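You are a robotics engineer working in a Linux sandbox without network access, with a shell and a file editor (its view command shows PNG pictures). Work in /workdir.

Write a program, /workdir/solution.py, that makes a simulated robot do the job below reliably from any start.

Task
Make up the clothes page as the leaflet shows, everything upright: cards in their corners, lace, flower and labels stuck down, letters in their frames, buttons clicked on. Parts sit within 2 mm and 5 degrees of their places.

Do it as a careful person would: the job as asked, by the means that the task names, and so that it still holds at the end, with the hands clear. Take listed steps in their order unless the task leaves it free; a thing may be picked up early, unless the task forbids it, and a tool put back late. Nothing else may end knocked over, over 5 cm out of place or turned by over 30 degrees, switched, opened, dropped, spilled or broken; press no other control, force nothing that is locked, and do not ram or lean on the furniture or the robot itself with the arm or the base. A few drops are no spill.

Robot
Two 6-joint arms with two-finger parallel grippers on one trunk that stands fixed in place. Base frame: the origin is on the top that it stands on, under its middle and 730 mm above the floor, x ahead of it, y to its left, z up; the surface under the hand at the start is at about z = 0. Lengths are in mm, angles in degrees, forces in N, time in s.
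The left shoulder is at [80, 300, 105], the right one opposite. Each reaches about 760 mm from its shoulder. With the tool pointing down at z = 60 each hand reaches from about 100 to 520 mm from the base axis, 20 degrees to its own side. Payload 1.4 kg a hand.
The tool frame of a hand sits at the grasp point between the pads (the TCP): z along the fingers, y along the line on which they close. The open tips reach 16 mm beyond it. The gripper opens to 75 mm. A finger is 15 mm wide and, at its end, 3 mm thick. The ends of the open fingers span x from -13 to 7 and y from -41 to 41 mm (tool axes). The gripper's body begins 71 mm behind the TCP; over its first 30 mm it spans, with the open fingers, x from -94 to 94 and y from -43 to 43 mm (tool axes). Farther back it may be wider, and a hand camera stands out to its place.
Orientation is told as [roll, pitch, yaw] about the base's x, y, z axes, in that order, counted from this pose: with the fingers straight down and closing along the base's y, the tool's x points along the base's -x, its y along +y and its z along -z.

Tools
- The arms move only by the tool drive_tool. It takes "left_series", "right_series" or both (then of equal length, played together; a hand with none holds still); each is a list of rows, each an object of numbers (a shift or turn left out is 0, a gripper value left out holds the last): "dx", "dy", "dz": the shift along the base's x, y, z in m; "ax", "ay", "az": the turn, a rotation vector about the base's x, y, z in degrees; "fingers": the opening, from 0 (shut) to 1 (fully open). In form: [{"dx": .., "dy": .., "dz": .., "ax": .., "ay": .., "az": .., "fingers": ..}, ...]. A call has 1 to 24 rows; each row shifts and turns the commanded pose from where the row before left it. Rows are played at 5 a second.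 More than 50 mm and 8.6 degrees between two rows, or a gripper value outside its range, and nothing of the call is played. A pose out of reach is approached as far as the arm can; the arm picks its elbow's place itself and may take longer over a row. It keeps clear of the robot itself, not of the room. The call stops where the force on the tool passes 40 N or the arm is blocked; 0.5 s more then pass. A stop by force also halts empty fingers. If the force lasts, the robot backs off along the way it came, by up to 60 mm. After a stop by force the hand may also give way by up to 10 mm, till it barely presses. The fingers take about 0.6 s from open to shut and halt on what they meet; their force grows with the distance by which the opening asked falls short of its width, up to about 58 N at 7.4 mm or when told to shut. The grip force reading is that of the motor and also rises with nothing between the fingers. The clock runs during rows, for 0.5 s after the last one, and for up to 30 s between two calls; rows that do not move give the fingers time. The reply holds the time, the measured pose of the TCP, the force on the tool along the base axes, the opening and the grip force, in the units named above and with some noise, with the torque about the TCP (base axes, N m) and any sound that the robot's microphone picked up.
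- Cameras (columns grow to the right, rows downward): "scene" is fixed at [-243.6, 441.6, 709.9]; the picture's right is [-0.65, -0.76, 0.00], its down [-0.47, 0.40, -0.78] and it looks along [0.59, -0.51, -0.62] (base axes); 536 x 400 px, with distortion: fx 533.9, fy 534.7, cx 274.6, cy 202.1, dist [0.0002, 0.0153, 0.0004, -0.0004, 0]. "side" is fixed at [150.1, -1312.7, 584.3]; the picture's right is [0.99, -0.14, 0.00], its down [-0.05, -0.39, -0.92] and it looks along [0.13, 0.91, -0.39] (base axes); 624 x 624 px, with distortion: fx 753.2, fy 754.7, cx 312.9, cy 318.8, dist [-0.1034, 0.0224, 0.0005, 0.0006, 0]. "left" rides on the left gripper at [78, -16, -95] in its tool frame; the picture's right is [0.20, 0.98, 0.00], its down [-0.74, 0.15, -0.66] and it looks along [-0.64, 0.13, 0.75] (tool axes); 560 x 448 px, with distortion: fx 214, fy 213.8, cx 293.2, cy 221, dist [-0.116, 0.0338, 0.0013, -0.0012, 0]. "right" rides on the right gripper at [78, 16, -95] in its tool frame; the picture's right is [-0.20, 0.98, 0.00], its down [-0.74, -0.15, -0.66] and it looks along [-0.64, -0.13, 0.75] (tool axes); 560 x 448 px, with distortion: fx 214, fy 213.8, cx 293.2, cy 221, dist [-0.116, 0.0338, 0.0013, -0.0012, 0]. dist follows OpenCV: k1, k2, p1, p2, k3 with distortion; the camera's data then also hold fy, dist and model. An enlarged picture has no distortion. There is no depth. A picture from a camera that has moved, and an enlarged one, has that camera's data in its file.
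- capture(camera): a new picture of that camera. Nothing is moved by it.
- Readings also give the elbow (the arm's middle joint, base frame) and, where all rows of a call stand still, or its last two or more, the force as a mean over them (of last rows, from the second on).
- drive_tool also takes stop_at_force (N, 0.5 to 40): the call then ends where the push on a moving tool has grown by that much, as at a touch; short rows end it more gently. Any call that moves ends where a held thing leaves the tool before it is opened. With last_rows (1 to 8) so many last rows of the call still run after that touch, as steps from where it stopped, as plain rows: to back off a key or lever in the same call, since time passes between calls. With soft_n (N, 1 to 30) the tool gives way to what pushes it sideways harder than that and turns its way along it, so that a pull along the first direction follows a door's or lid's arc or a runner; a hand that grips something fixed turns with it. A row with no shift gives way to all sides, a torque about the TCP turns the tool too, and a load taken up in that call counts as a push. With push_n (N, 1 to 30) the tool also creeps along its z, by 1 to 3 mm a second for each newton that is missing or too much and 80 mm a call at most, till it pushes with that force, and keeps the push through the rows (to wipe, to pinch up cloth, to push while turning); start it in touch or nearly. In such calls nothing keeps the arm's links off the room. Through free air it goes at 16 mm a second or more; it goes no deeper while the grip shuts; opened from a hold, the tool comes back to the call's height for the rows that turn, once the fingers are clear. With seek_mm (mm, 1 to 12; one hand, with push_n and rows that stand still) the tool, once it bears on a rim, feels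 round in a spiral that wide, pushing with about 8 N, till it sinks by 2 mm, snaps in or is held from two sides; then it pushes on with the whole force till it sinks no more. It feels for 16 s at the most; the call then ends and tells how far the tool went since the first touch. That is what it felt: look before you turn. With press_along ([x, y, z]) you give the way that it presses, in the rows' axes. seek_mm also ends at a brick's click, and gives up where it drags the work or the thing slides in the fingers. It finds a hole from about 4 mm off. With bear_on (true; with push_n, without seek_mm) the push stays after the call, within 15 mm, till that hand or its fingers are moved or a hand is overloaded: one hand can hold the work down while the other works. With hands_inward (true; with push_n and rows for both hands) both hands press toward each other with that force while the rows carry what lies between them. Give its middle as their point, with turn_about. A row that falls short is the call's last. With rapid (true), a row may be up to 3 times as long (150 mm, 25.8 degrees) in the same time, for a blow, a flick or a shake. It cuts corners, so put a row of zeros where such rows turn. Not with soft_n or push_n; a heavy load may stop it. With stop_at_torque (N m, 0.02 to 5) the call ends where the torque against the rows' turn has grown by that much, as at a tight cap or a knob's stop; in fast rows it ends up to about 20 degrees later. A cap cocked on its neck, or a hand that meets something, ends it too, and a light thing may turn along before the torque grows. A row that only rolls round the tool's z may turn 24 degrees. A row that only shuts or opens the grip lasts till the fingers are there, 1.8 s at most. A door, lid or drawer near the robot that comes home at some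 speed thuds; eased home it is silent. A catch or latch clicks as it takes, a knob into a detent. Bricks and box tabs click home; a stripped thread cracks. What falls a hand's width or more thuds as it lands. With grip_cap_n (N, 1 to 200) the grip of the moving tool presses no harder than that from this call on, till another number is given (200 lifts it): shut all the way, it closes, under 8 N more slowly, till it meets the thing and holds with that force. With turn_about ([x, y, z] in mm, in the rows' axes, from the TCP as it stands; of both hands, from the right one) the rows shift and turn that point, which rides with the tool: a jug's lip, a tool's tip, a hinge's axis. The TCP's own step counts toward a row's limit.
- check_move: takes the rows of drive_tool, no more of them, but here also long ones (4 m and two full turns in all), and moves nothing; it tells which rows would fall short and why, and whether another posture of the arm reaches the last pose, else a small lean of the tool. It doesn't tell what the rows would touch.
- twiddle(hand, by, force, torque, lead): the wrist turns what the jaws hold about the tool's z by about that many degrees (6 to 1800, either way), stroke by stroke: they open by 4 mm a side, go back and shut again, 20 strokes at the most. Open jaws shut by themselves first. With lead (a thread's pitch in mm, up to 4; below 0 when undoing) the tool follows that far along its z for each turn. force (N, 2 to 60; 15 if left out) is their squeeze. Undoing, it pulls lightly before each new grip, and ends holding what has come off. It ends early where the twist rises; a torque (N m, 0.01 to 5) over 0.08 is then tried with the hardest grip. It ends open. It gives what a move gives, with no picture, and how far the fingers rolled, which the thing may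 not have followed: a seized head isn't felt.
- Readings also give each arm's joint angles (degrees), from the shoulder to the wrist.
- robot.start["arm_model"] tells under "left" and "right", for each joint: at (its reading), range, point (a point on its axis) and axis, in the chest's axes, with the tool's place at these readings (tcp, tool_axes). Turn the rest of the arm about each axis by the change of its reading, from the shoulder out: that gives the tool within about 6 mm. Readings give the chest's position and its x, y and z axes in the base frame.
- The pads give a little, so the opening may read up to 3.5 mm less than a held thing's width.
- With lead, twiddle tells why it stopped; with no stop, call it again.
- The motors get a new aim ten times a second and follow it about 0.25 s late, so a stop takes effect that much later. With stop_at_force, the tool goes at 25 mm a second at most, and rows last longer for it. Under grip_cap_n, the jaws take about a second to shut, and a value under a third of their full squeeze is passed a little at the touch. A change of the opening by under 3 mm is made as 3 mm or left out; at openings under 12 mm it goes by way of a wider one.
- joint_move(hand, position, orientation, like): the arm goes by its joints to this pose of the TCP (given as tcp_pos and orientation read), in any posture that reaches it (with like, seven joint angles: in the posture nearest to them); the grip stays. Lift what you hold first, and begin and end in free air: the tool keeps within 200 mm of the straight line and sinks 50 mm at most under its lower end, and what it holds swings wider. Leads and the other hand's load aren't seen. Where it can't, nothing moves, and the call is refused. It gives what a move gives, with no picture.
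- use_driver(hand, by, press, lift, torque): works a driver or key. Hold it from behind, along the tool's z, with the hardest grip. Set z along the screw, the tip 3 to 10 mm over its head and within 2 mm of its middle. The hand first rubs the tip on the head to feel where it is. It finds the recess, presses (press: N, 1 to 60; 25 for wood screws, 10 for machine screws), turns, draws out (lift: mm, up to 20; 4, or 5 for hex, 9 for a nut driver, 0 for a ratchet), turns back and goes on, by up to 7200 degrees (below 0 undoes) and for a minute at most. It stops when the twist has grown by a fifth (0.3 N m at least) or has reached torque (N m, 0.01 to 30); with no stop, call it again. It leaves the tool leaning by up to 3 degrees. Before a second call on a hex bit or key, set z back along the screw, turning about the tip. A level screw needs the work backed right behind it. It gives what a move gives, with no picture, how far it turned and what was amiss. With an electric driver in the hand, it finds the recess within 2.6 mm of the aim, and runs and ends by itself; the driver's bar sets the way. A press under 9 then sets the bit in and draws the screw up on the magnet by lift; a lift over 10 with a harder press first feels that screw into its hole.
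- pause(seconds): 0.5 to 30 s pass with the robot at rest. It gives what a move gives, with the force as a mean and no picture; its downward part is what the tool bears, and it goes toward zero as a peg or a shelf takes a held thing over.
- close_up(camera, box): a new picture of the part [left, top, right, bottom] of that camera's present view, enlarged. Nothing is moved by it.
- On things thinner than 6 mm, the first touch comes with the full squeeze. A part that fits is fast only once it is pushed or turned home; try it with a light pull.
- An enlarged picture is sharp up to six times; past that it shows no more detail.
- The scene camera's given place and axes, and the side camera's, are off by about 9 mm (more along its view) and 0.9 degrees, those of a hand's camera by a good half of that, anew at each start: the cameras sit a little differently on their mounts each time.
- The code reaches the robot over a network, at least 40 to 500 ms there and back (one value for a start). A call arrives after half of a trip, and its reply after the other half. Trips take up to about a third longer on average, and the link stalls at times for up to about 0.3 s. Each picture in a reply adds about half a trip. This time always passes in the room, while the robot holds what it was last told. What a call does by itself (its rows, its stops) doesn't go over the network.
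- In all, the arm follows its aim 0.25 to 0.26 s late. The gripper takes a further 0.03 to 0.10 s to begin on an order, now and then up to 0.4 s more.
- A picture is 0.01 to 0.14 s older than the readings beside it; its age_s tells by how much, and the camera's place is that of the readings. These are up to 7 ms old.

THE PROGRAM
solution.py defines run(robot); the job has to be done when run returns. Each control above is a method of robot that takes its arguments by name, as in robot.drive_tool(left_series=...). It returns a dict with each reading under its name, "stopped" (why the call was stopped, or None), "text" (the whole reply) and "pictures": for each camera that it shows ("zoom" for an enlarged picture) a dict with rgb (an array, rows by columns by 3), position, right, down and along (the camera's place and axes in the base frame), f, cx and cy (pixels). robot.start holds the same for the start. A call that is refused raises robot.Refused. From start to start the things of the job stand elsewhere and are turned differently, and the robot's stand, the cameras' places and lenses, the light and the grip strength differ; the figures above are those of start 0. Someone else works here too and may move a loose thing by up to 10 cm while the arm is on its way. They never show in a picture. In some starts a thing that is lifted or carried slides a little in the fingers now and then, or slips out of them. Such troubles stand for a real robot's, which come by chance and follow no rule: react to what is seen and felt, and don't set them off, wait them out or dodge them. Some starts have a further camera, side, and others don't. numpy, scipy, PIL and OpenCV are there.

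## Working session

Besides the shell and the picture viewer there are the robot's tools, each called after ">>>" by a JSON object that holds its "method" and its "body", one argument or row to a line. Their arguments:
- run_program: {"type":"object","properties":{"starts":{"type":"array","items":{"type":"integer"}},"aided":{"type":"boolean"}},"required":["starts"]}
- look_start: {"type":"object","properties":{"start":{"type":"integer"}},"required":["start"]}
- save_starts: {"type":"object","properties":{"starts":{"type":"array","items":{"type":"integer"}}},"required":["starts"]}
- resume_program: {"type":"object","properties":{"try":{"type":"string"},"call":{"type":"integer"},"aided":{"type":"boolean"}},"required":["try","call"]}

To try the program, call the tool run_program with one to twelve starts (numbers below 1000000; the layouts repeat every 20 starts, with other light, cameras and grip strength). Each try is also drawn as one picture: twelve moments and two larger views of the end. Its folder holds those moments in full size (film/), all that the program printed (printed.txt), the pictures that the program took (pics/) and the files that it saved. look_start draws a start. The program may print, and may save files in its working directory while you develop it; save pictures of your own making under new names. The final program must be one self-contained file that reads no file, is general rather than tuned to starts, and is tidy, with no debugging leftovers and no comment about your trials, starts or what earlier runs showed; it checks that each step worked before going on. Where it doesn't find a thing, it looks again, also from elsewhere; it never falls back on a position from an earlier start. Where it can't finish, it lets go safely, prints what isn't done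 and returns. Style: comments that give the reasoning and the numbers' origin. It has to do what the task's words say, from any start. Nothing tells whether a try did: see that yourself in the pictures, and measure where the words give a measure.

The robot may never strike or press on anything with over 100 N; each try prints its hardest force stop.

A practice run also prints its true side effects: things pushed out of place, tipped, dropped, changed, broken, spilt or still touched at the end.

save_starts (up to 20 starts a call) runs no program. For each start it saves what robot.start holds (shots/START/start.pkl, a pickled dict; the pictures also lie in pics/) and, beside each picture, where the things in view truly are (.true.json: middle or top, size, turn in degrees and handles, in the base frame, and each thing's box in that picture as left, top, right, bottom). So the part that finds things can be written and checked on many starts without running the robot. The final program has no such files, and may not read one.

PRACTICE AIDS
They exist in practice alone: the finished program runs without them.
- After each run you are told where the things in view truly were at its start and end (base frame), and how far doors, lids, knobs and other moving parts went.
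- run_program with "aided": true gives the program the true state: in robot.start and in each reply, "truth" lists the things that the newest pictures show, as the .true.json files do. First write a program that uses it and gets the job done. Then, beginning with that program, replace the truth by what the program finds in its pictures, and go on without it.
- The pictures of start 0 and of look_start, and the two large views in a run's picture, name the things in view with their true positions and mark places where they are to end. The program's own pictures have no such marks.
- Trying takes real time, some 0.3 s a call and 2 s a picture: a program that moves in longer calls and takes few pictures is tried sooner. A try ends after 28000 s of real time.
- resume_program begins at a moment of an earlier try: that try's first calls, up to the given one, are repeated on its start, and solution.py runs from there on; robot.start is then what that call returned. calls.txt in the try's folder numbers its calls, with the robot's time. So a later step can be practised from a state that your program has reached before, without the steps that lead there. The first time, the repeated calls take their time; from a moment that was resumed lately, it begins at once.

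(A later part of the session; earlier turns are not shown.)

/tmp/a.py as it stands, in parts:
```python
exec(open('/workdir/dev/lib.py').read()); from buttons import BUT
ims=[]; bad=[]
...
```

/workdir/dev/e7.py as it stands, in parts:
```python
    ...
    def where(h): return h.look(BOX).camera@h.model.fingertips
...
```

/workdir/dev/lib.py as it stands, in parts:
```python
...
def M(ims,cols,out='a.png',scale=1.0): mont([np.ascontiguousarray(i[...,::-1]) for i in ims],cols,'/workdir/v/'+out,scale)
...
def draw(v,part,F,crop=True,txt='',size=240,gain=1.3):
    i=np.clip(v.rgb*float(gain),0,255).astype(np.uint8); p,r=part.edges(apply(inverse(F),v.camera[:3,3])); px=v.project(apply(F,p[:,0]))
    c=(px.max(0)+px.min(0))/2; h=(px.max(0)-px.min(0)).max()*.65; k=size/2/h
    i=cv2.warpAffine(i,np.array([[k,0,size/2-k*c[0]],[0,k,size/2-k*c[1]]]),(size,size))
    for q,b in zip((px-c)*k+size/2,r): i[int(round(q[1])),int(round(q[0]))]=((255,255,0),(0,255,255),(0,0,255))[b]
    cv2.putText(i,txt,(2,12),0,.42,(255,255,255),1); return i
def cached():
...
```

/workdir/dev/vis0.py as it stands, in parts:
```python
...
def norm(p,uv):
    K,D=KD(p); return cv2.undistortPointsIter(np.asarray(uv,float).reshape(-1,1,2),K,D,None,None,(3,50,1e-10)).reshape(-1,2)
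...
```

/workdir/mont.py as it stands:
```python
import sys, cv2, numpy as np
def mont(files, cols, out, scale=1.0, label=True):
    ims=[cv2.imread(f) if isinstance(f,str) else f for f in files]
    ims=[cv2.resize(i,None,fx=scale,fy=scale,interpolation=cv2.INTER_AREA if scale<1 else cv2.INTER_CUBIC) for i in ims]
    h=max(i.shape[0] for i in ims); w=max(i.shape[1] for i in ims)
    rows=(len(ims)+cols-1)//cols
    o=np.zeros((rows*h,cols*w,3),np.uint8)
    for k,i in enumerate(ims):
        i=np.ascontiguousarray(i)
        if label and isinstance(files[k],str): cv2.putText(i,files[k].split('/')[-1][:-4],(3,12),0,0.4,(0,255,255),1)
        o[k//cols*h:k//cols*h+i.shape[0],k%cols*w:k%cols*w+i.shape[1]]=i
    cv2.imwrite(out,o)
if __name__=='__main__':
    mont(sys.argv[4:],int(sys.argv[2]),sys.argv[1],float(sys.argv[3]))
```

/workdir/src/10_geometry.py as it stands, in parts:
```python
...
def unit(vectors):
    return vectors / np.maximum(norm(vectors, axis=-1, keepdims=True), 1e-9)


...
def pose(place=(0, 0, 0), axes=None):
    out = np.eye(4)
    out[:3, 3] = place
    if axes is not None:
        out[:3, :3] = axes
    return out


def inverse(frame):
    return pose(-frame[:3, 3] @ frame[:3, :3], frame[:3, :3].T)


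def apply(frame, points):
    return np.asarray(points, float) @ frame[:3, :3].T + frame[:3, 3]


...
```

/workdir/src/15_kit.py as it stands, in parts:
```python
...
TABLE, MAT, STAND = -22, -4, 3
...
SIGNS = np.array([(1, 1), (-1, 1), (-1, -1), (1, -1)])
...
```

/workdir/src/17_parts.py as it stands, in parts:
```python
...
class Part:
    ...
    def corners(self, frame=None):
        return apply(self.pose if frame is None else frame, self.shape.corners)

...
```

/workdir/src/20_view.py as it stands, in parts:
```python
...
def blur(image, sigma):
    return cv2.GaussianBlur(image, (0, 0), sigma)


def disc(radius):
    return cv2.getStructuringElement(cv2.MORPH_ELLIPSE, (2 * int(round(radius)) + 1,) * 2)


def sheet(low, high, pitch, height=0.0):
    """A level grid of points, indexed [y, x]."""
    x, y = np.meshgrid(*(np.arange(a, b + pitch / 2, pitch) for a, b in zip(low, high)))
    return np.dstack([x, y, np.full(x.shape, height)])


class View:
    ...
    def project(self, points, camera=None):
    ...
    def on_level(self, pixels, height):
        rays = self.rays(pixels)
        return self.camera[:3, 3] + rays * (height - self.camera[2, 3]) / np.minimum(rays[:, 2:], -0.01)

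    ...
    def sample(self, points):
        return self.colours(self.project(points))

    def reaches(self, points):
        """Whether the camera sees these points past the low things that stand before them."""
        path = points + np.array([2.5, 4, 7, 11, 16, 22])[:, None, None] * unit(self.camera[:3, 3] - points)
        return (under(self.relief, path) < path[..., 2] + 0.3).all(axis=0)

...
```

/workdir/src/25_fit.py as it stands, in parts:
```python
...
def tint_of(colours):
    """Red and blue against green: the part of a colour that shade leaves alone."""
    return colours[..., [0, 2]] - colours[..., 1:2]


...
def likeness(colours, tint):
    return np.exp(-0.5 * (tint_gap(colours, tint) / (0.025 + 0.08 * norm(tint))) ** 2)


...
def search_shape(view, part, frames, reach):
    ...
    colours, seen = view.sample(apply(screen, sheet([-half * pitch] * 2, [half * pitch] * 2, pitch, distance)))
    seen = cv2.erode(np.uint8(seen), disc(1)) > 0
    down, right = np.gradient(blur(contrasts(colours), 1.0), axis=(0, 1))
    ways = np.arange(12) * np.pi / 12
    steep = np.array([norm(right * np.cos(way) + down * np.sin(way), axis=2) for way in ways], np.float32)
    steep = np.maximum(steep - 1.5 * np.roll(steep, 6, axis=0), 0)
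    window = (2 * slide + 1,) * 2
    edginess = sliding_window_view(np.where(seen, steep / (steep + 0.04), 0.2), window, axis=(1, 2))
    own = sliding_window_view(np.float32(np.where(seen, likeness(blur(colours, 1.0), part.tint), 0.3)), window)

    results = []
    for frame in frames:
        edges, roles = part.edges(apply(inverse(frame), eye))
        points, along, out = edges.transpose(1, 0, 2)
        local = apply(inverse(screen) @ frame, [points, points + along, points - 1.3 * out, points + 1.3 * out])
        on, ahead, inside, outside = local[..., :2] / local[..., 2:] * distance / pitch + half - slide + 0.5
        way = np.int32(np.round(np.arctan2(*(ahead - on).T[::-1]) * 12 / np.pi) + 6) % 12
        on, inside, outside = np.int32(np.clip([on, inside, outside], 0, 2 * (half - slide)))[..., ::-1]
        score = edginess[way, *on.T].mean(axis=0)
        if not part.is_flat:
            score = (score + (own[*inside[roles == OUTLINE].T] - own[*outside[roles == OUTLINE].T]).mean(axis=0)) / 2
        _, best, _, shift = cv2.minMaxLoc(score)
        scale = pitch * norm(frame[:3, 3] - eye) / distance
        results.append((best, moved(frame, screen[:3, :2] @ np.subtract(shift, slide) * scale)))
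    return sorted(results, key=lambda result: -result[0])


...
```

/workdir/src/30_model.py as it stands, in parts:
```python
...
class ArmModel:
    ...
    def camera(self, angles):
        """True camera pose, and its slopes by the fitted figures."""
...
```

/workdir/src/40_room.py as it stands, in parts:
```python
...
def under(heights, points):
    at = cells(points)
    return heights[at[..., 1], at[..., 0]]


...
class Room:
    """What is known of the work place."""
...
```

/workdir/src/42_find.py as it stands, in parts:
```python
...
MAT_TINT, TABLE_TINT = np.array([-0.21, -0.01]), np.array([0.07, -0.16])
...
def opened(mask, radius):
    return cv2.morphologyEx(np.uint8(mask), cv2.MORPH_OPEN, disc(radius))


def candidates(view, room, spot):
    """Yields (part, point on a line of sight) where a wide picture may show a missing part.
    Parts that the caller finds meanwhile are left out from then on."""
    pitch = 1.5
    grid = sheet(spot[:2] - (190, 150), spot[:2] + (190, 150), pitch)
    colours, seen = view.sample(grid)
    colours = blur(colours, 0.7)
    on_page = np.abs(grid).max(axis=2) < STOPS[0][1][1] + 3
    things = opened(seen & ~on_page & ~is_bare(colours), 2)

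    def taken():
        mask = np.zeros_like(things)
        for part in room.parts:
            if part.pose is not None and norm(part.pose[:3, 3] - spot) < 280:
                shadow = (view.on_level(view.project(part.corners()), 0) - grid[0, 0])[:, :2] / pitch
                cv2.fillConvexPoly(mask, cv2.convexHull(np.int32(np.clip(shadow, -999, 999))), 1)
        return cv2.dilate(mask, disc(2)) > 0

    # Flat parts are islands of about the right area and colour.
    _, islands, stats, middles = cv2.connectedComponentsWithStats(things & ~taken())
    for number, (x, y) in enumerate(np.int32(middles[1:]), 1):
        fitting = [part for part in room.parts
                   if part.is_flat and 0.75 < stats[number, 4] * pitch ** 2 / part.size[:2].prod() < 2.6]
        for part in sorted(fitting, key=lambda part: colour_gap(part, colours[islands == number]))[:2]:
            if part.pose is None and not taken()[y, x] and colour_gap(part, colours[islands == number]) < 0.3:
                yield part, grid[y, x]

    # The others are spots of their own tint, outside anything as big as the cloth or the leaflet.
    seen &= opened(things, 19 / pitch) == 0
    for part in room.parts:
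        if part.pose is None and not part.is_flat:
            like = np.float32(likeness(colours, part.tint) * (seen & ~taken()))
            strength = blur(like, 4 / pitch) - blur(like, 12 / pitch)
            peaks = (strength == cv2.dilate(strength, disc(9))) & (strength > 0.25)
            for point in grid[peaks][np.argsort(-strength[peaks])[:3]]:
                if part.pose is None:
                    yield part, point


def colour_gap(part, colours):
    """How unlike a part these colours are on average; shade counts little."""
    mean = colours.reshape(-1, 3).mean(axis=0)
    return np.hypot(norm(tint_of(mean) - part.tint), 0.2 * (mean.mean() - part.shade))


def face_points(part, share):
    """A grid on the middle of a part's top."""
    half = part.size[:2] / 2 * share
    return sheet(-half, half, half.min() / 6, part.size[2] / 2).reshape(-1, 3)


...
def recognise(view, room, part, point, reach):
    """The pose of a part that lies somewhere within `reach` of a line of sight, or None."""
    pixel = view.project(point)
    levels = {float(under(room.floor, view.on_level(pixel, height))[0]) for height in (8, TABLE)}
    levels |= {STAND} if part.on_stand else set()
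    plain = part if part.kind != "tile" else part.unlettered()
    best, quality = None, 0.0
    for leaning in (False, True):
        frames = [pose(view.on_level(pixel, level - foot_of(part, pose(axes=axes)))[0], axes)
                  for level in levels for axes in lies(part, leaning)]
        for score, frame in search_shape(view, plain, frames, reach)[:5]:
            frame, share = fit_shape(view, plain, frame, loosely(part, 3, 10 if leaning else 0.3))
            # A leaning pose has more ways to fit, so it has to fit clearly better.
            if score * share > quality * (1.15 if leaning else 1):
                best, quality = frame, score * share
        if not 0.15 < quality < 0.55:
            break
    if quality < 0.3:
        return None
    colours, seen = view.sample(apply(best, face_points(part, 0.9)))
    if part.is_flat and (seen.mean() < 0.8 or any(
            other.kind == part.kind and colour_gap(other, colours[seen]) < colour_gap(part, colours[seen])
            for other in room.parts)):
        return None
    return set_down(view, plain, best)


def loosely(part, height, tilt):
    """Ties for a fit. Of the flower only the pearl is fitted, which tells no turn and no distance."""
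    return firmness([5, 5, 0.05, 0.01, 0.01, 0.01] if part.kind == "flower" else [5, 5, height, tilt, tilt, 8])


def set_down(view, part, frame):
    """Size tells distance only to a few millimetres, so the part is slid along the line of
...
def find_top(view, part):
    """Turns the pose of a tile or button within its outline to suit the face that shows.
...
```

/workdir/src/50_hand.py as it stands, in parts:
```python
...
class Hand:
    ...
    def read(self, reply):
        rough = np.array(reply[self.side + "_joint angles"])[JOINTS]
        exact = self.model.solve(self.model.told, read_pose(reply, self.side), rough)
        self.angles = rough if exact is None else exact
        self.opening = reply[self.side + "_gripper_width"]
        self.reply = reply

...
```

```bash
cd /workdir; python - <<'E'
s=open('/workdir/src/42_find.py').read()
a=s.index('def candidates'); b=s.index('def colour_gap')
s=s[:a]+'''def candidates(view, room, spot):
    """Yields (part, point on a line of sight) where a wide picture may show a missing part.
    Parts that the caller finds meanwhile are left out from then on."""
    pitch = 1.5
    grid = sheet(spot[:2] - (220, 180), spot[:2] + (220, 180), pitch)
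    colours, seen = view.sample(grid)
    colours = blur(colours, 0.7)
    eye = view.camera[:3, 3]
    usable = ((cv2.erode(np.uint8(seen), disc(10 / pitch), borderValue=0) > 0) & (unit(eye - grid)[..., 2] > 0.64)
              & (under(room.clutter, eye + (grid - eye) * (1 - TABLE / eye[2])) < TABLE + 25))

    def free():
        mask = np.zeros(seen.shape, np.uint8)
        for part in room.parts:
            if part.pose is not None and norm(part.pose[:3, 3] - spot) < 280:
                shadow = (view.on_level(view.project(part.corners()), 0) - grid[0, 0])[:, :2] / pitch
                cv2.fillConvexPoly(mask, cv2.convexHull(np.int32(np.clip(shadow, -999, 999))), 1)
        return cv2.dilate(mask, disc(2)) == 0

    # Flat parts are islands on the mat; sides and stands add up to 20 mm to their size.
    things = seen & free() & (under(room.floor, grid) == MAT) & (likeness(colours, MAT_TINT) < 0.1)
    for outline in cv2.findContours(opened(things, 3), cv2.RETR_EXTERNAL, cv2.CHAIN_APPROX_SIMPLE)[0]:
        middle, sides, _ = cv2.minAreaRect(outline)
        x, y = np.clip(np.int32(middle), 0, np.subtract(seen.shape[::-1], 1))
        island = cv2.erode(cv2.fillPoly(np.zeros(seen.shape, np.uint8), [outline], 1), disc(2)) > 0
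        extras = {part: np.sort(sides)[::-1] * pitch - part.size[:2] for part in room.parts if part.is_flat}
        fitting = [part for part, extra in extras.items() if -4 < extra.min() and extra.max() < 20]
        for part in sorted(fitting, key=lambda part: colour_gap(part, colours[island]))[:2]:
            if part.pose is None and (usable & free())[y, x]:
                yield part, grid[y, x]

    # The others are spots of their own tint, outside any card that isn't known yet.
    usable &= opened(things, 19 / pitch) == 0
    missing = {tuple(part.tint): part for part in room.parts if part.pose is None and not part.is_flat}
    spots = []
    for part in missing.values():
        like = np.float32(likeness(colours, part.tint) * (seen & free()))
        strength = blur(like, 4 / pitch) - blur(like, 12 / pitch)
        peaks = usable & (strength == cv2.dilate(strength, disc(9))) & (strength > 0.3)
        spots += [(strength[y, x], y, x, tuple(part.tint)) for y, x in np.argwhere(peaks)]
    for _, y, x, tint in sorted(spots, reverse=True)[:16]:
        part = next((part for part in room.parts if part.pose is None and tuple(part.tint) == tint), None)
        if part and free()[y, x]:
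            yield part, grid[y, x]


'''+s[b:]
a=s.index('    if quality < 0.3:'); b=s.index('def loosely')
s=s[:a]+'''    if quality < 0.3 or not has_colour_of(view, room, part, best):
        return None
    return set_down(view, plain, best)


def has_colour_of(view, room, part, frame):
    """Whether what fills this outline is in full view, and more like this part than like another."""
    if part.is_flat:
        points = face_points(part, 0.9)
    else:
        edges, roles = part.shape.edges(apply(inverse(frame), view.camera[:3, 3]))
        points = (edges[:, 0] - 1.5 * edges[:, 2])[roles == OUTLINE]
    colours, seen = view.sample(apply(frame, points))
    shown = seen & view.reaches(apply(frame, points))
    rivals = [other for other in room.parts if other.kind == part.kind or not (part.is_flat or other.is_flat)]
    return (seen.mean() > 0.85 and shown.mean() > 0.3
            and colour_gap(part, colours[shown]) <= min(colour_gap(other, colours[shown]) for other in rivals))


'''+s[b:]
open('/workdir/src/42_find.py','w').write(s)
s=open('/workdir/src/25_fit.py').read()
s=s.replace('''    own = sliding_window_view(np.float32(np.where(seen, likeness(blur(colours, 1.0), part.tint), 0.3)), window)
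''','''    smooth = blur(colours, 1.0)
    own = 1 - likeness(smooth, MAT_TINT) if part.is_flat else likeness(smooth, part.tint)
    own = sliding_window_view(np.float32(np.where(seen, own, 0.3)), window)
''').replace("        if not part.is_flat:\n            score","        if not (part.is_flat and len(part.marks)):\n            score")
open('/workdir/src/25_fit.py','w').write(s)
E
sed -i "s/<.22\]/<.1]/" /tmp/a.py; timeout 900 python /tmp/a.py
cat > /tmp/b.py <<'E'
exec(open('/workdir/dev/lib.py').read()); from buttons import BUT
import collections; R=collections.defaultdict(list); ims=[]
src=open('/workdir/src/42_find.py').read().replace("    if quality < 0.3 or","    Q[0]=quality\n    if quality < 0.3 or").replace("    rivals = [","    Q[1]=np.r_[tint_of(colours[shown].mean(0)),colours[shown].mean()]\n    rivals = ["); exec(src); Q=[0,0]
for s,V,T in cached():
    P=kit(); room=Room(P)
    for v in V:
        t=v.e['tag']
        if t[0]=='buttons':
            for b in BUT[s]:
                pt=np.array([*b,-5.]); p=P[-1]
                if np.abs(v.project(pt)/v.size-.5).max()<.42:
                    p.pose=recognise(v,room,p,pt,8); R['button'].append(np.r_[Q[0],Q[1]])
                    if p.pose is None: print('rej',s,b,Q); continue
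                    k=find_top(v,p)
                    if p.pose[2,2]<.99 or not k or b[1]<-140: ims.append(draw(v,p,p.pose,txt=f'{s} q{Q[0]:.2f} z{p.pose[2,3]:.1f} {p.pose[2,2]:.2f} {k}'))
        if t[0] not in('near','far'): continue
        tr=T[t[1]]; c=[p for p in P if np.abs(np.sort(p.size)-np.sort(tr['size'])).max()<1.5 and (p.kind!='card' or p.name==tr['name'])]
        col,ok=v.sample(tr['p']+np.c_[SIGNS*(6,4),np.ones(4)*2]); p=min(c or P[9:16],key=lambda p:colour_gap(p,np.median(col,0)))
        p.pose=recognise(v,room,p,tr['p'],8)
        if p.pose is None: print('rej',s,t[0],p.name,Q); ims.append(cv2.resize(v.rgb,(240,240))); continue
        R[p.name].append(np.r_[Q[0],Q[1]]); k=find_top(v,p) if p.tumbles else True
        e=p.pose[:3,3]-tr['p']; tilt=np.degrees(np.arccos(p.pose[2,2].clip(-1,1)))
        if norm(e)>4.5 or abs(e[2])>1.5 or abs(tilt-tr['tilt'])>4 or not k or 0<tr['tilt']<90: ims.append(draw(v,p,p.pose,txt=f'{s} q{Q[0]:.2f} {e.round()} t{tilt:.0f}/{tr["tilt"]} {k}'))
for k in sorted(R): a=np.array(R[k]); print(k.ljust(14),len(a),np.sort(a[:,0])[:3],a[:,1:].mean(0),a[:,1:].std(0))
M(ims,7)
E
timeout 900 python /tmp/b.py
```

```text
1 2 ['floral card', 'style card', 'brands card', 'flower', 'black label', 'letter C', 'letter T'] O?(300,144) S?(261,128) grey?(264,0) blac?(264,0) C?(339,4) S?(261,130) blac?(168,2) O?(296,152) H?(354,90) S?(262,129) lace?(-208,29) styl?(-208,20) flor?(-208,20) lace?(-312,-76) flow?(-196,-76) blac?(-190,-72) flow?(-192,-72) bran?(-328,123) flor?(-328,123) styl?(-200,20) flor?(-200,20) flor?(-328,20) styl?(-328,20) bran?(-330,120) flor?(-330,120)
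2 2 ['floral card', 'style card', 'flower', 'letter T'] C?(246,182) S?(248,122) grey?(264,0) blac?(264,0) C?(339,4) S?(248,124) grey?(262,2) grey?(257,2) C?(335,8) O?(233,-122) O?(338,146) letter L:[ 0. -0.  0.] t90/90 False T?(179,40) S?(246,123) letter C:[-2.  0.  0.] t90/90 False lace?(-208,29) styl?(-208,20) flor?(-208,20) lace?(-314,-75) flow?(-200,-76) lace?(-326,10) flow?(-188,-74) bran?(-331,123) flor?(-331,123) flor?(-331,21) styl?(-331,21) styl?(-202,20) flor?(-202,20)
6 2 ['outfit card', 'floral card', 'style card', 'brands card', 'letter S'] H?(308,140) S?(280,62) grey?(264,0) blac?(264,0) C?(339,4) S?(280,64) O?(268,-55) O?(328,-154) red ?(342,4) grey?(258,2) C?(335,9) O?(220,-84) L?(324,92) S?(280,63) H?(312,138) C?(539,-54) outf?(-210,122) styl?(-210,122) styl?(-206,20) flor?(-206,20) lace?(-314,-80) flow?(-197,-72) lace?(-312,-75) bran?(-328,124) flor?(-328,124) flor?(-330,21) styl?(-330,21) styl?(-202,20) flor?(-202,20) bran?(-330,120) flor?(-330,120)
7 1 ['outfit card', 'floral card', 'style card', 'brands card', 'black label', 'letter L', 'letter H'] O?(292,136) E?(-16,125) S?(243,158) grey?(264,0) blac?(264,0) C?(339,4) blac?(170,2) O?(288,142) C?(515,-45) H?(324,184) L?(407,98) outf?(-209,120) flor?(-209,120) lace?(-209,29) styl?(-208,20) flor?(-208,20) lace?(-314,-79) lace?(-314,-75) bran?(-330,123) flor?(-330,123) outf?(-200,122) styl?(-200,122) flor?(-328,20) styl?(-328,20) styl?(-200,20) flor?(-200,20) bran?(-331,118) flor?(-331,118) outf?(-200,118) flor?(-200,118)
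9 2 ['outfit card', 'floral card', 'style card', 'brands card', 'flower', 'black label'] O?(274,48) E?(-45,162) S?(230,65) grey?(264,0) blac?(264,0) O?(276,52) C?(339,4) O?(252,-62) C?(335,9) O?(208,-158) O?(252,-60) blac?(168,0) H?(334,165) outf?(-206,120) flor?(-206,120) outf?(-208,122) flor?(-208,122) styl?(-208,20) flor?(-208,20) lace?(-312,-76) flow?(-194,-63) flow?(-200,-76) flow?(-184,-75) outf?(-202,123) flor?(-202,123) bran?(-331,122) flor?(-331,122) styl?(-202,20) flor?(-202,20) flor?(-331,20) styl?(-331,20) outf?(-200,118) styl?(-200,118) bran?(-330,118) flor?(-330,118)
12 2 ['floral card', 'style card', 'brands card', 'flower', 'letter L', 'letter O'] grey?(267,0) blac?(267,0) O?(255,77) T?(-30,125) E?(-104,138) grey?(264,0) blac?(264,0) O?(252,80) C?(339,4) O?(339,-76) O?(300,-148) red ?(346,8) grey?(258,3) C?(335,10) O?(194,-45) O?(245,82) C?(382,128) L?(320,120) S?(380,87) C?(514,-45) L?(323,122) lace?(-208,29) styl?(-208,20) flor?(-208,20) lace?(-312,-76) O?(74,-162) flow?(-187,-74) bran?(-331,123) flor?(-331,123) styl?(-202,20) flor?(-202,20) flor?(-330,20) styl?(-330,20) bran?(-330,118) flor?(-330,118)
14 2 ['floral card', 'style card', 'brands card', 'letter L', 'letter S'] T?(-40,132) grey?(264,0) blac?(264,0) C?(339,4) O?(298,-174) O?(249,-128) grey?(258,2) O?(250,-128) O?(336,166) S?(407,118) lace?(-209,29) styl?(-208,20) flor?(-208,20) lace?(-314,-80) flow?(-198,-72) lace?(-314,-76) bran?(-328,122) flor?(-328,122) flor?(-328,20) styl?(-328,20) styl?(-200,20) flor?(-200,20) bran?(-331,120) flor?(-331,120)
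16 2 ['floral card', 'brands card', 'flower', 'letter C', 'letter S'] O?(270,116) grey?(264,0) blac?(264,0) O?(270,119) C?(339,4) H?(282,54) O?(310,-171) grey?(258,3) C?(335,9) O?(226,-106) O?(263,122) S?(426,90) C?(408,110) outfit card:[-4.  1. -0.] t0/0 True style card:[-1.  2. -7.] t0/0 True lace?(-314,-80) flow?(-198,-72) lace?(-312,-75) flow?(-197,-75) flow?(-190,-74) bran?(-330,124) flor?(-330,124) flor?(-330,21) bran?(-334,120) flor?(-334,120) C?(-366,38)
18 2 ['style card', 'brands card', 'flower', 'letter L'] S?(273,184) E?(-22,132) grey?(264,0) blac?(264,0) C?(339,4) L?(334,58) grey?(258,2) C?(335,8) H?(324,100) L?(338,64) letter S:[-1.  1.  0.] t89/90 False L?(338,62) styl?(-209,20) flor?(-209,20) lace?(-314,-79) flow?(-200,-72) lace?(-314,-75) flow?(-197,-76) flow?(-192,-72) styl?(-200,20) bran?(-330,120)
rej 1 far letter C [np.float64(0.5379672646522522), array([ 0.52, -0.  , -1.21], dtype=float32)]
rej 1 near letter T [np.float64(0.06799580492079257), array([ 0.62,  0.04, -1.08], dtype=float32)]
rej 1 far flower [0.0, array([ 0.03,  0.03, -0.19], dtype=float32)]
rej 2 far letter T [np.float64(0.6627479791641235), array([-0.29, -0.26, -1.06], dtype=float32)]
rej 2 (359, -164) [np.float64(0.6434092104434967), array([ 0.11, -0.21, -0.4 ], dtype=float32)]
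rej 2 far flower [0.0, array([ 0.01,  0.03, -0.04], dtype=float32)]
rej 6 far letter S [np.float64(0.5886199636892839), array([ 0.22,  0.43, -0.39], dtype=float32)]
rej 9 near letter T [np.float64(0.016528690718114376), array([ 0.62,  0.01, -1.01], dtype=float32)]
rej 9 far flower [0.0, array([ 0.02,  0.02, -0.13], dtype=float32)]
rej 12 far letter S [0.0, array([ 0.37, -0.39, -0.77], dtype=float32)]
rej 12 far flower [0.0, array([ 0.03,  0.01, -0.15], dtype=float32)]
rej 14 near letter L [np.float64(0.4292018711566925), array([ 0.12, -0.62, -0.57], dtype=float32)]
rej 16 far letter T [np.float64(0.11051311157643795), array([-0.62,  0.01, -0.82], dtype=float32)]
black label    18 [0.6  0.6  0.61] [-0.  0. -1.] [0.   0.01 0.07]
brands card    18 [0.7  0.71 0.72] [ 0.1  -0.16 -0.37] [0.   0.01 0.07]
button         27 [0.5  0.58 0.6 ] [ 0.12 -0.31 -0.61] [0.01 0.04 0.15]
floral card    18 [0.72 0.72 0.78] [ 0.24 -0.04 -0.32] [0.01 0.01 0.11]
flower         14 [0.54 0.54 0.55] [ 0.2  -0.14 -0.91] [0.02 0.01 0.11]
grey label     18 [0.55 0.57 0.58] [-0.02  0.05 -0.47] [0.   0.01 0.07]
lace           18 [0.61 0.66 0.67] [ 0.06  0.03 -0.21] [0.01 0.01 0.14]
letter C       17 [0.54 0.68 0.68] [ 0.67  0.05 -0.94] [0.06 0.03 0.09]
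letter E       18 [0.69 0.69 0.78] [-0.3   0.3  -0.87] [0.03 0.03 0.15]
letter H       18 [0.6  0.68 0.7 ] [-0.52 -0.   -0.95] [0.04 0.01 0.08]
letter L       16 [0.64 0.7  0.73] [ 0.37 -0.37 -0.82] [0.01 0.03 0.09]
letter O       16 [0.77 0.8  0.84] [ 0.13 -0.63 -0.62] [0.02 0.04 0.07]
letter S       16 [0.63 0.65 0.66] [ 0.15  0.33 -0.77] [0.02 0.04 0.09]
letter T       17 [0.66 0.7  0.71] [-0.31 -0.28 -0.85] [0.01 0.01 0.11]
outfit card    18 [0.65 0.65 0.67] [ 0.23  0.09 -0.63] [0.01 0.01 0.09]
red label      18 [0.67 0.67 0.67] [ 0.74  0.1  -0.69] [0.02 0.01 0.06]
style card     18 [0.59 0.61 0.63] [ 0.03  0.03 -0.2 ] [0.01 0.01 0.07]
```

View /workdir/v/a.png

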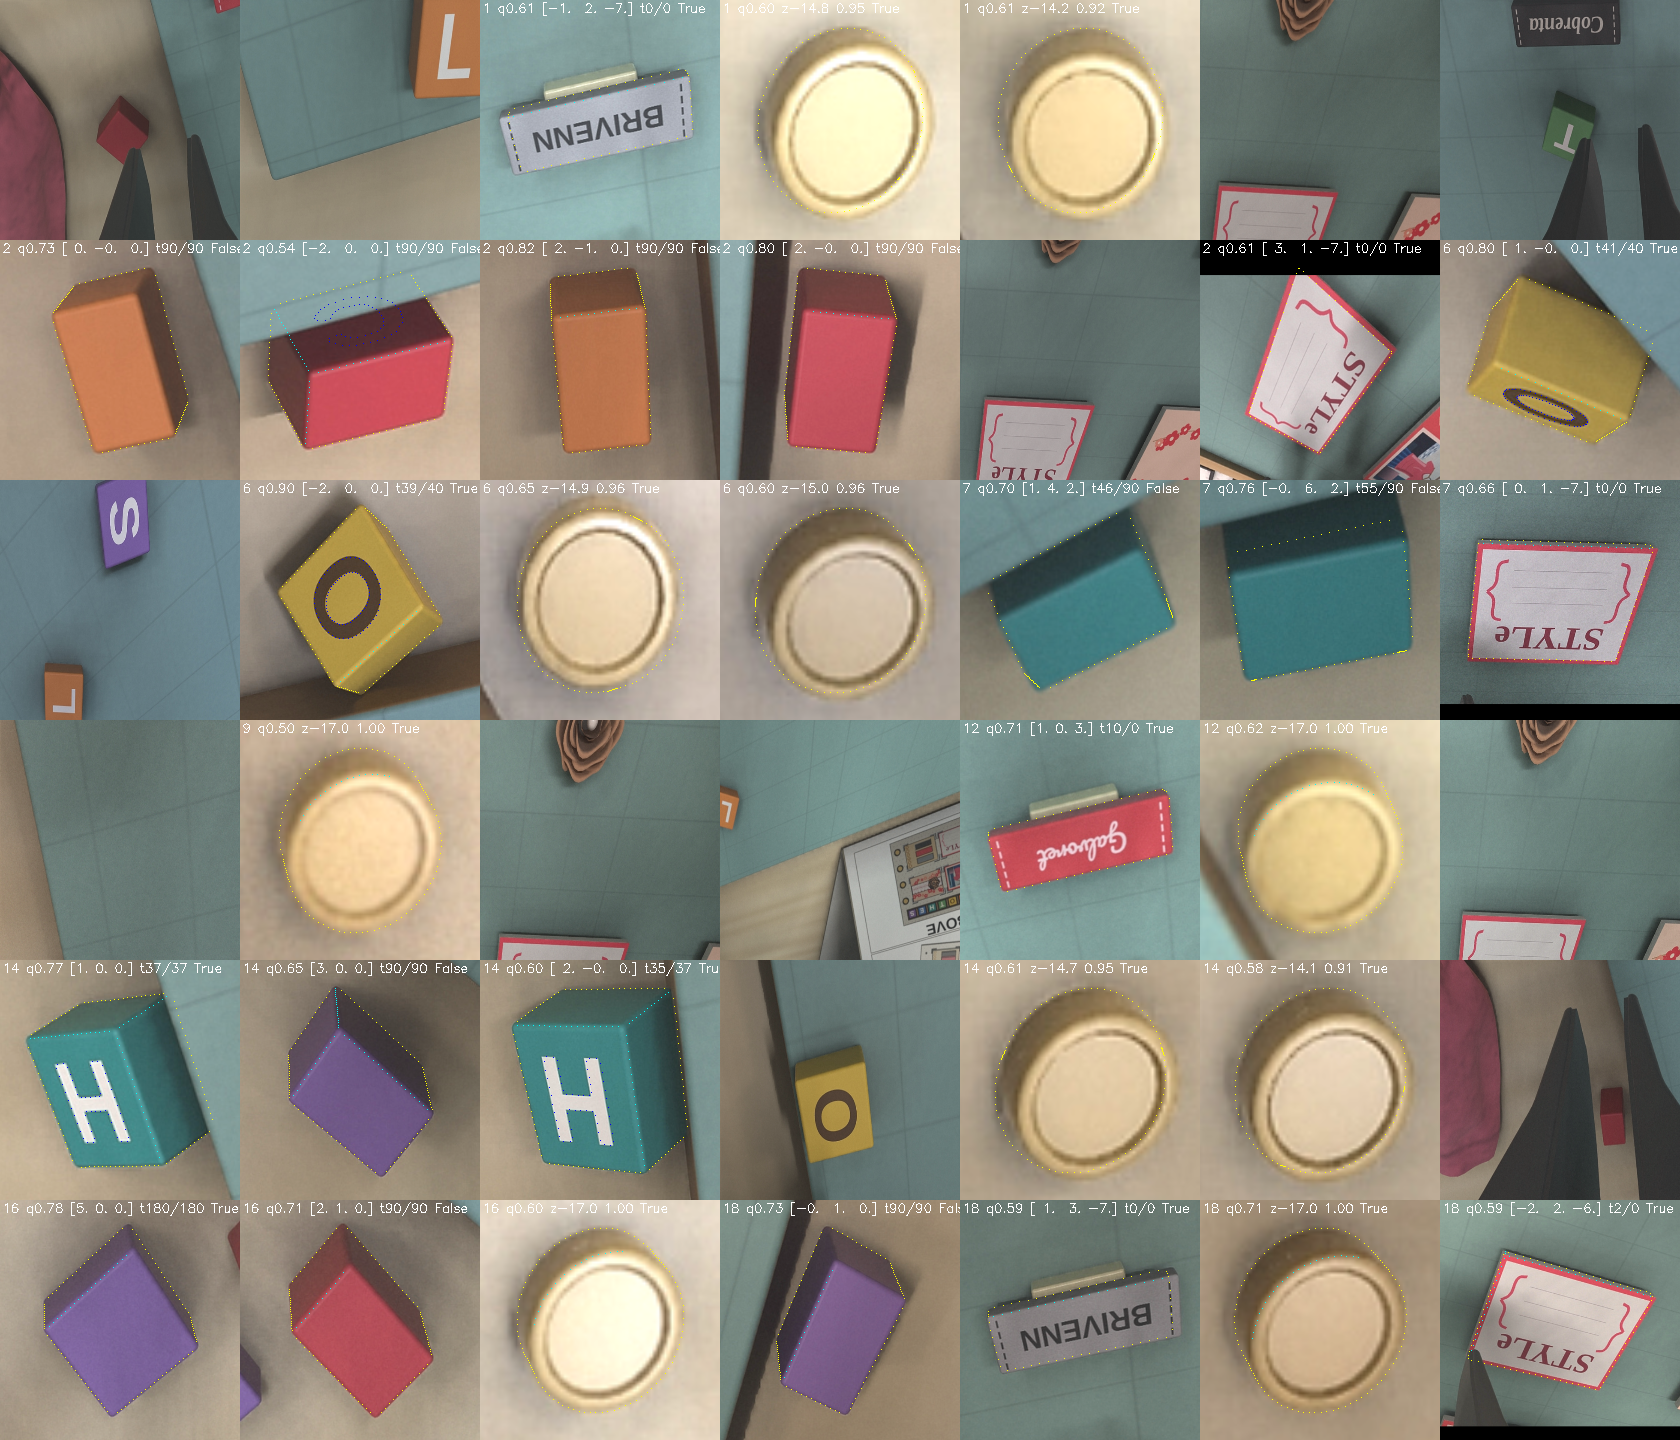

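```bash
cd /workdir && ls -la . src dev runs && wc -l src/* && cat build.sh
```

```text
.:
total 88
drwxr-xr-x 10 agent agent  4096 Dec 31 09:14 .
drwxr-xr-x 22 root  root   4096 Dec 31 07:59 ..
drwxr-xr-x  2 agent agent  4096 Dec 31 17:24 __pycache__
-rwxr-xr-x  1 agent agent   111 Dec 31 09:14 build.sh
drwxr-xr-x  2 agent agent  4096 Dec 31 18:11 dev
-rw-r--r--  1 agent agent   786 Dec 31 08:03 mont.py
drwxr-xr-x  2 agent agent  4096 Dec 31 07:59 pics
drwxr-xr-x 27 agent agent  4096 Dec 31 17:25 runs
drwxr-xr-x 22 agent agent  4096 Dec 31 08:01 shots
-rw-r--r--  1 agent agent 34205 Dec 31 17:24 solution.py
drwxr-xr-x  2 agent agent  4096 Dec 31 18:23 src
drwxr-xr-x  3 agent agent  4096 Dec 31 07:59 start0
drwxr-xr-x  2 agent agent  4096 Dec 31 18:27 v

dev:
total 111776
drwxr-xr-x  2 agent agent      4096 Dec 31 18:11 .
drwxr-xr-x 10 agent agent      4096 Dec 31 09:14 ..
-rw-r--r--  1 agent agent      4279 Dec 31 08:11 base0.py
-rw-r--r--  1 agent agent       427 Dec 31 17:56 buttons.py
-rw-r--r--  1 agent agent      1559 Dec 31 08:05 e1.py
-rw-r--r--  1 agent agent      1977 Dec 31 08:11 e2.py
-rw-r--r--  1 agent agent      1376 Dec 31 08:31 e3.py
-rw-r--r--  1 agent agent      1585 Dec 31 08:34 e4.py
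-rw-r--r--  1 agent agent      2429 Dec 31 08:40 e5.py
-rw-r--r--  1 agent agent      1640 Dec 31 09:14 e6.py
-rw-r--r--  1 agent agent      4330 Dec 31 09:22 e7.py
-rw-r--r--  1 agent agent      2225 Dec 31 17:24 e8.py
-rw-r--r--  1 agent agent       517 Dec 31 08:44 err0.pkl
-rw-r--r--  1 agent agent 114363549 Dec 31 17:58 faces.pkl
-rw-r--r--  1 agent agent       641 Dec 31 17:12 guard.py
-rw-r--r--  1 agent agent      3544 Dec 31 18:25 lib.py
-rw-r--r--  1 agent agent      1181 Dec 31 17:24 shim0.py
-rw-r--r--  1 agent agent     10280 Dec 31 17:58 v10.pkl
-rw-r--r--  1 agent agent      7831 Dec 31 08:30 vis0.py

runs:
total 108
drwxr-xr-x 27 agent agent 4096 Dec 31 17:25 .
drwxr-xr-x 10 agent agent 4096 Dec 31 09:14 ..
drwxr-xr-x  4 agent agent 4096 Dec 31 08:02 002_start12
drwxr-xr-x  4 agent agent 4096 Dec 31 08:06 003_start0
drwxr-xr-x  4 agent agent 4096 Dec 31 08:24 004_start0
drwxr-xr-x  4 agent agent 4096 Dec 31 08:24 004_start3
drwxr-xr-x  4 agent agent 4096 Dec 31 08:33 005_start0
drwxr-xr-x  4 agent agent 4096 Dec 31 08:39 006_start0
drwxr-xr-x  4 agent agent 4096 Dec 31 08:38 006_start3
drwxr-xr-x  4 agent agent 4096 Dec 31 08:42 007_start0
drwxr-xr-x  4 agent agent 4096 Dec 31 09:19 008_start0
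drwxr-xr-x  4 agent agent 4096 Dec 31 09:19 008_start3
drwxr-xr-x  4 agent agent 4096 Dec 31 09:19 008_start5
drwxr-xr-x  4 agent agent 4096 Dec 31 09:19 008_start6
drwxr-xr-x  4 agent agent 4096 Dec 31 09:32 009_start0
drwxr-xr-x  4 agent agent 4096 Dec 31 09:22 009_start14
drwxr-xr-x  4 agent agent 4096 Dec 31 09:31 009_start3
drwxr-xr-x  4 agent agent 4096 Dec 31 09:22 009_start6
drwxr-xr-x  4 agent agent 4096 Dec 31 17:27 010_start1
drwxr-xr-x  4 agent agent 4096 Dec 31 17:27 010_start12
drwxr-xr-x  4 agent agent 4096 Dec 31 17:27 010_start14
drwxr-xr-x  4 agent agent 4096 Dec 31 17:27 010_start16
drwxr-xr-x  4 agent agent 4096 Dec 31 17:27 010_start18
drwxr-xr-x  4 agent agent 4096 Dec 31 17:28 010_start2
drwxr-xr-x  4 agent agent 4096 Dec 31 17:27 010_start6
drwxr-xr-x  4 agent agent 4096 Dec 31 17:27 010_start7
drwxr-xr-x  4 agent agent 4096 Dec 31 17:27 010_start9

src:
total 92
drwxr-xr-x  2 agent agent 4096 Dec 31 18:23 .
drwxr-xr-x 10 agent agent 4096 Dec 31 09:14 ..
-rw-r--r--  1 agent agent  390 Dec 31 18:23 00_head.py
-rw-r--r--  1 agent agent 2536 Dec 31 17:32 10_geometry.py
-rw-r--r--  1 agent agent 1661 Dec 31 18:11 15_kit.py
-rw-r--r--  1 agent agent 7060 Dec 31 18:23 17_parts.py
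-rw-r--r--  1 agent agent 8265 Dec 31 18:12 20_view.py
-rw-r--r--  1 agent agent 8435 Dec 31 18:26 25_fit.py
-rw-r--r--  1 agent agent 8176 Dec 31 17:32 30_model.py
-rw-r--r--  1 agent agent 4425 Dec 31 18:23 40_room.py
-rw-r--r--  1 agent agent 8869 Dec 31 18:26 42_find.py
-rw-r--r--  1 agent agent 1995 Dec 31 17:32 45_fingers.py
-rw-r--r--  1 agent agent 7037 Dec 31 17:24 50_hand.py
   15 src/00_head.py
   74 src/10_geometry.py
   34 src/15_kit.py
  127 src/17_parts.py
  177 src/20_view.py
  147 src/25_fit.py
  153 src/30_model.py
   93 src/40_room.py
  175 src/42_find.py
   35 src/45_fingers.py
  129 src/50_hand.py
 1159 total
#!/bin/sh
# usage: build.sh [dev files...]
cat src/*.py "$@" > solution.py && python -m py_compile solution.py
```

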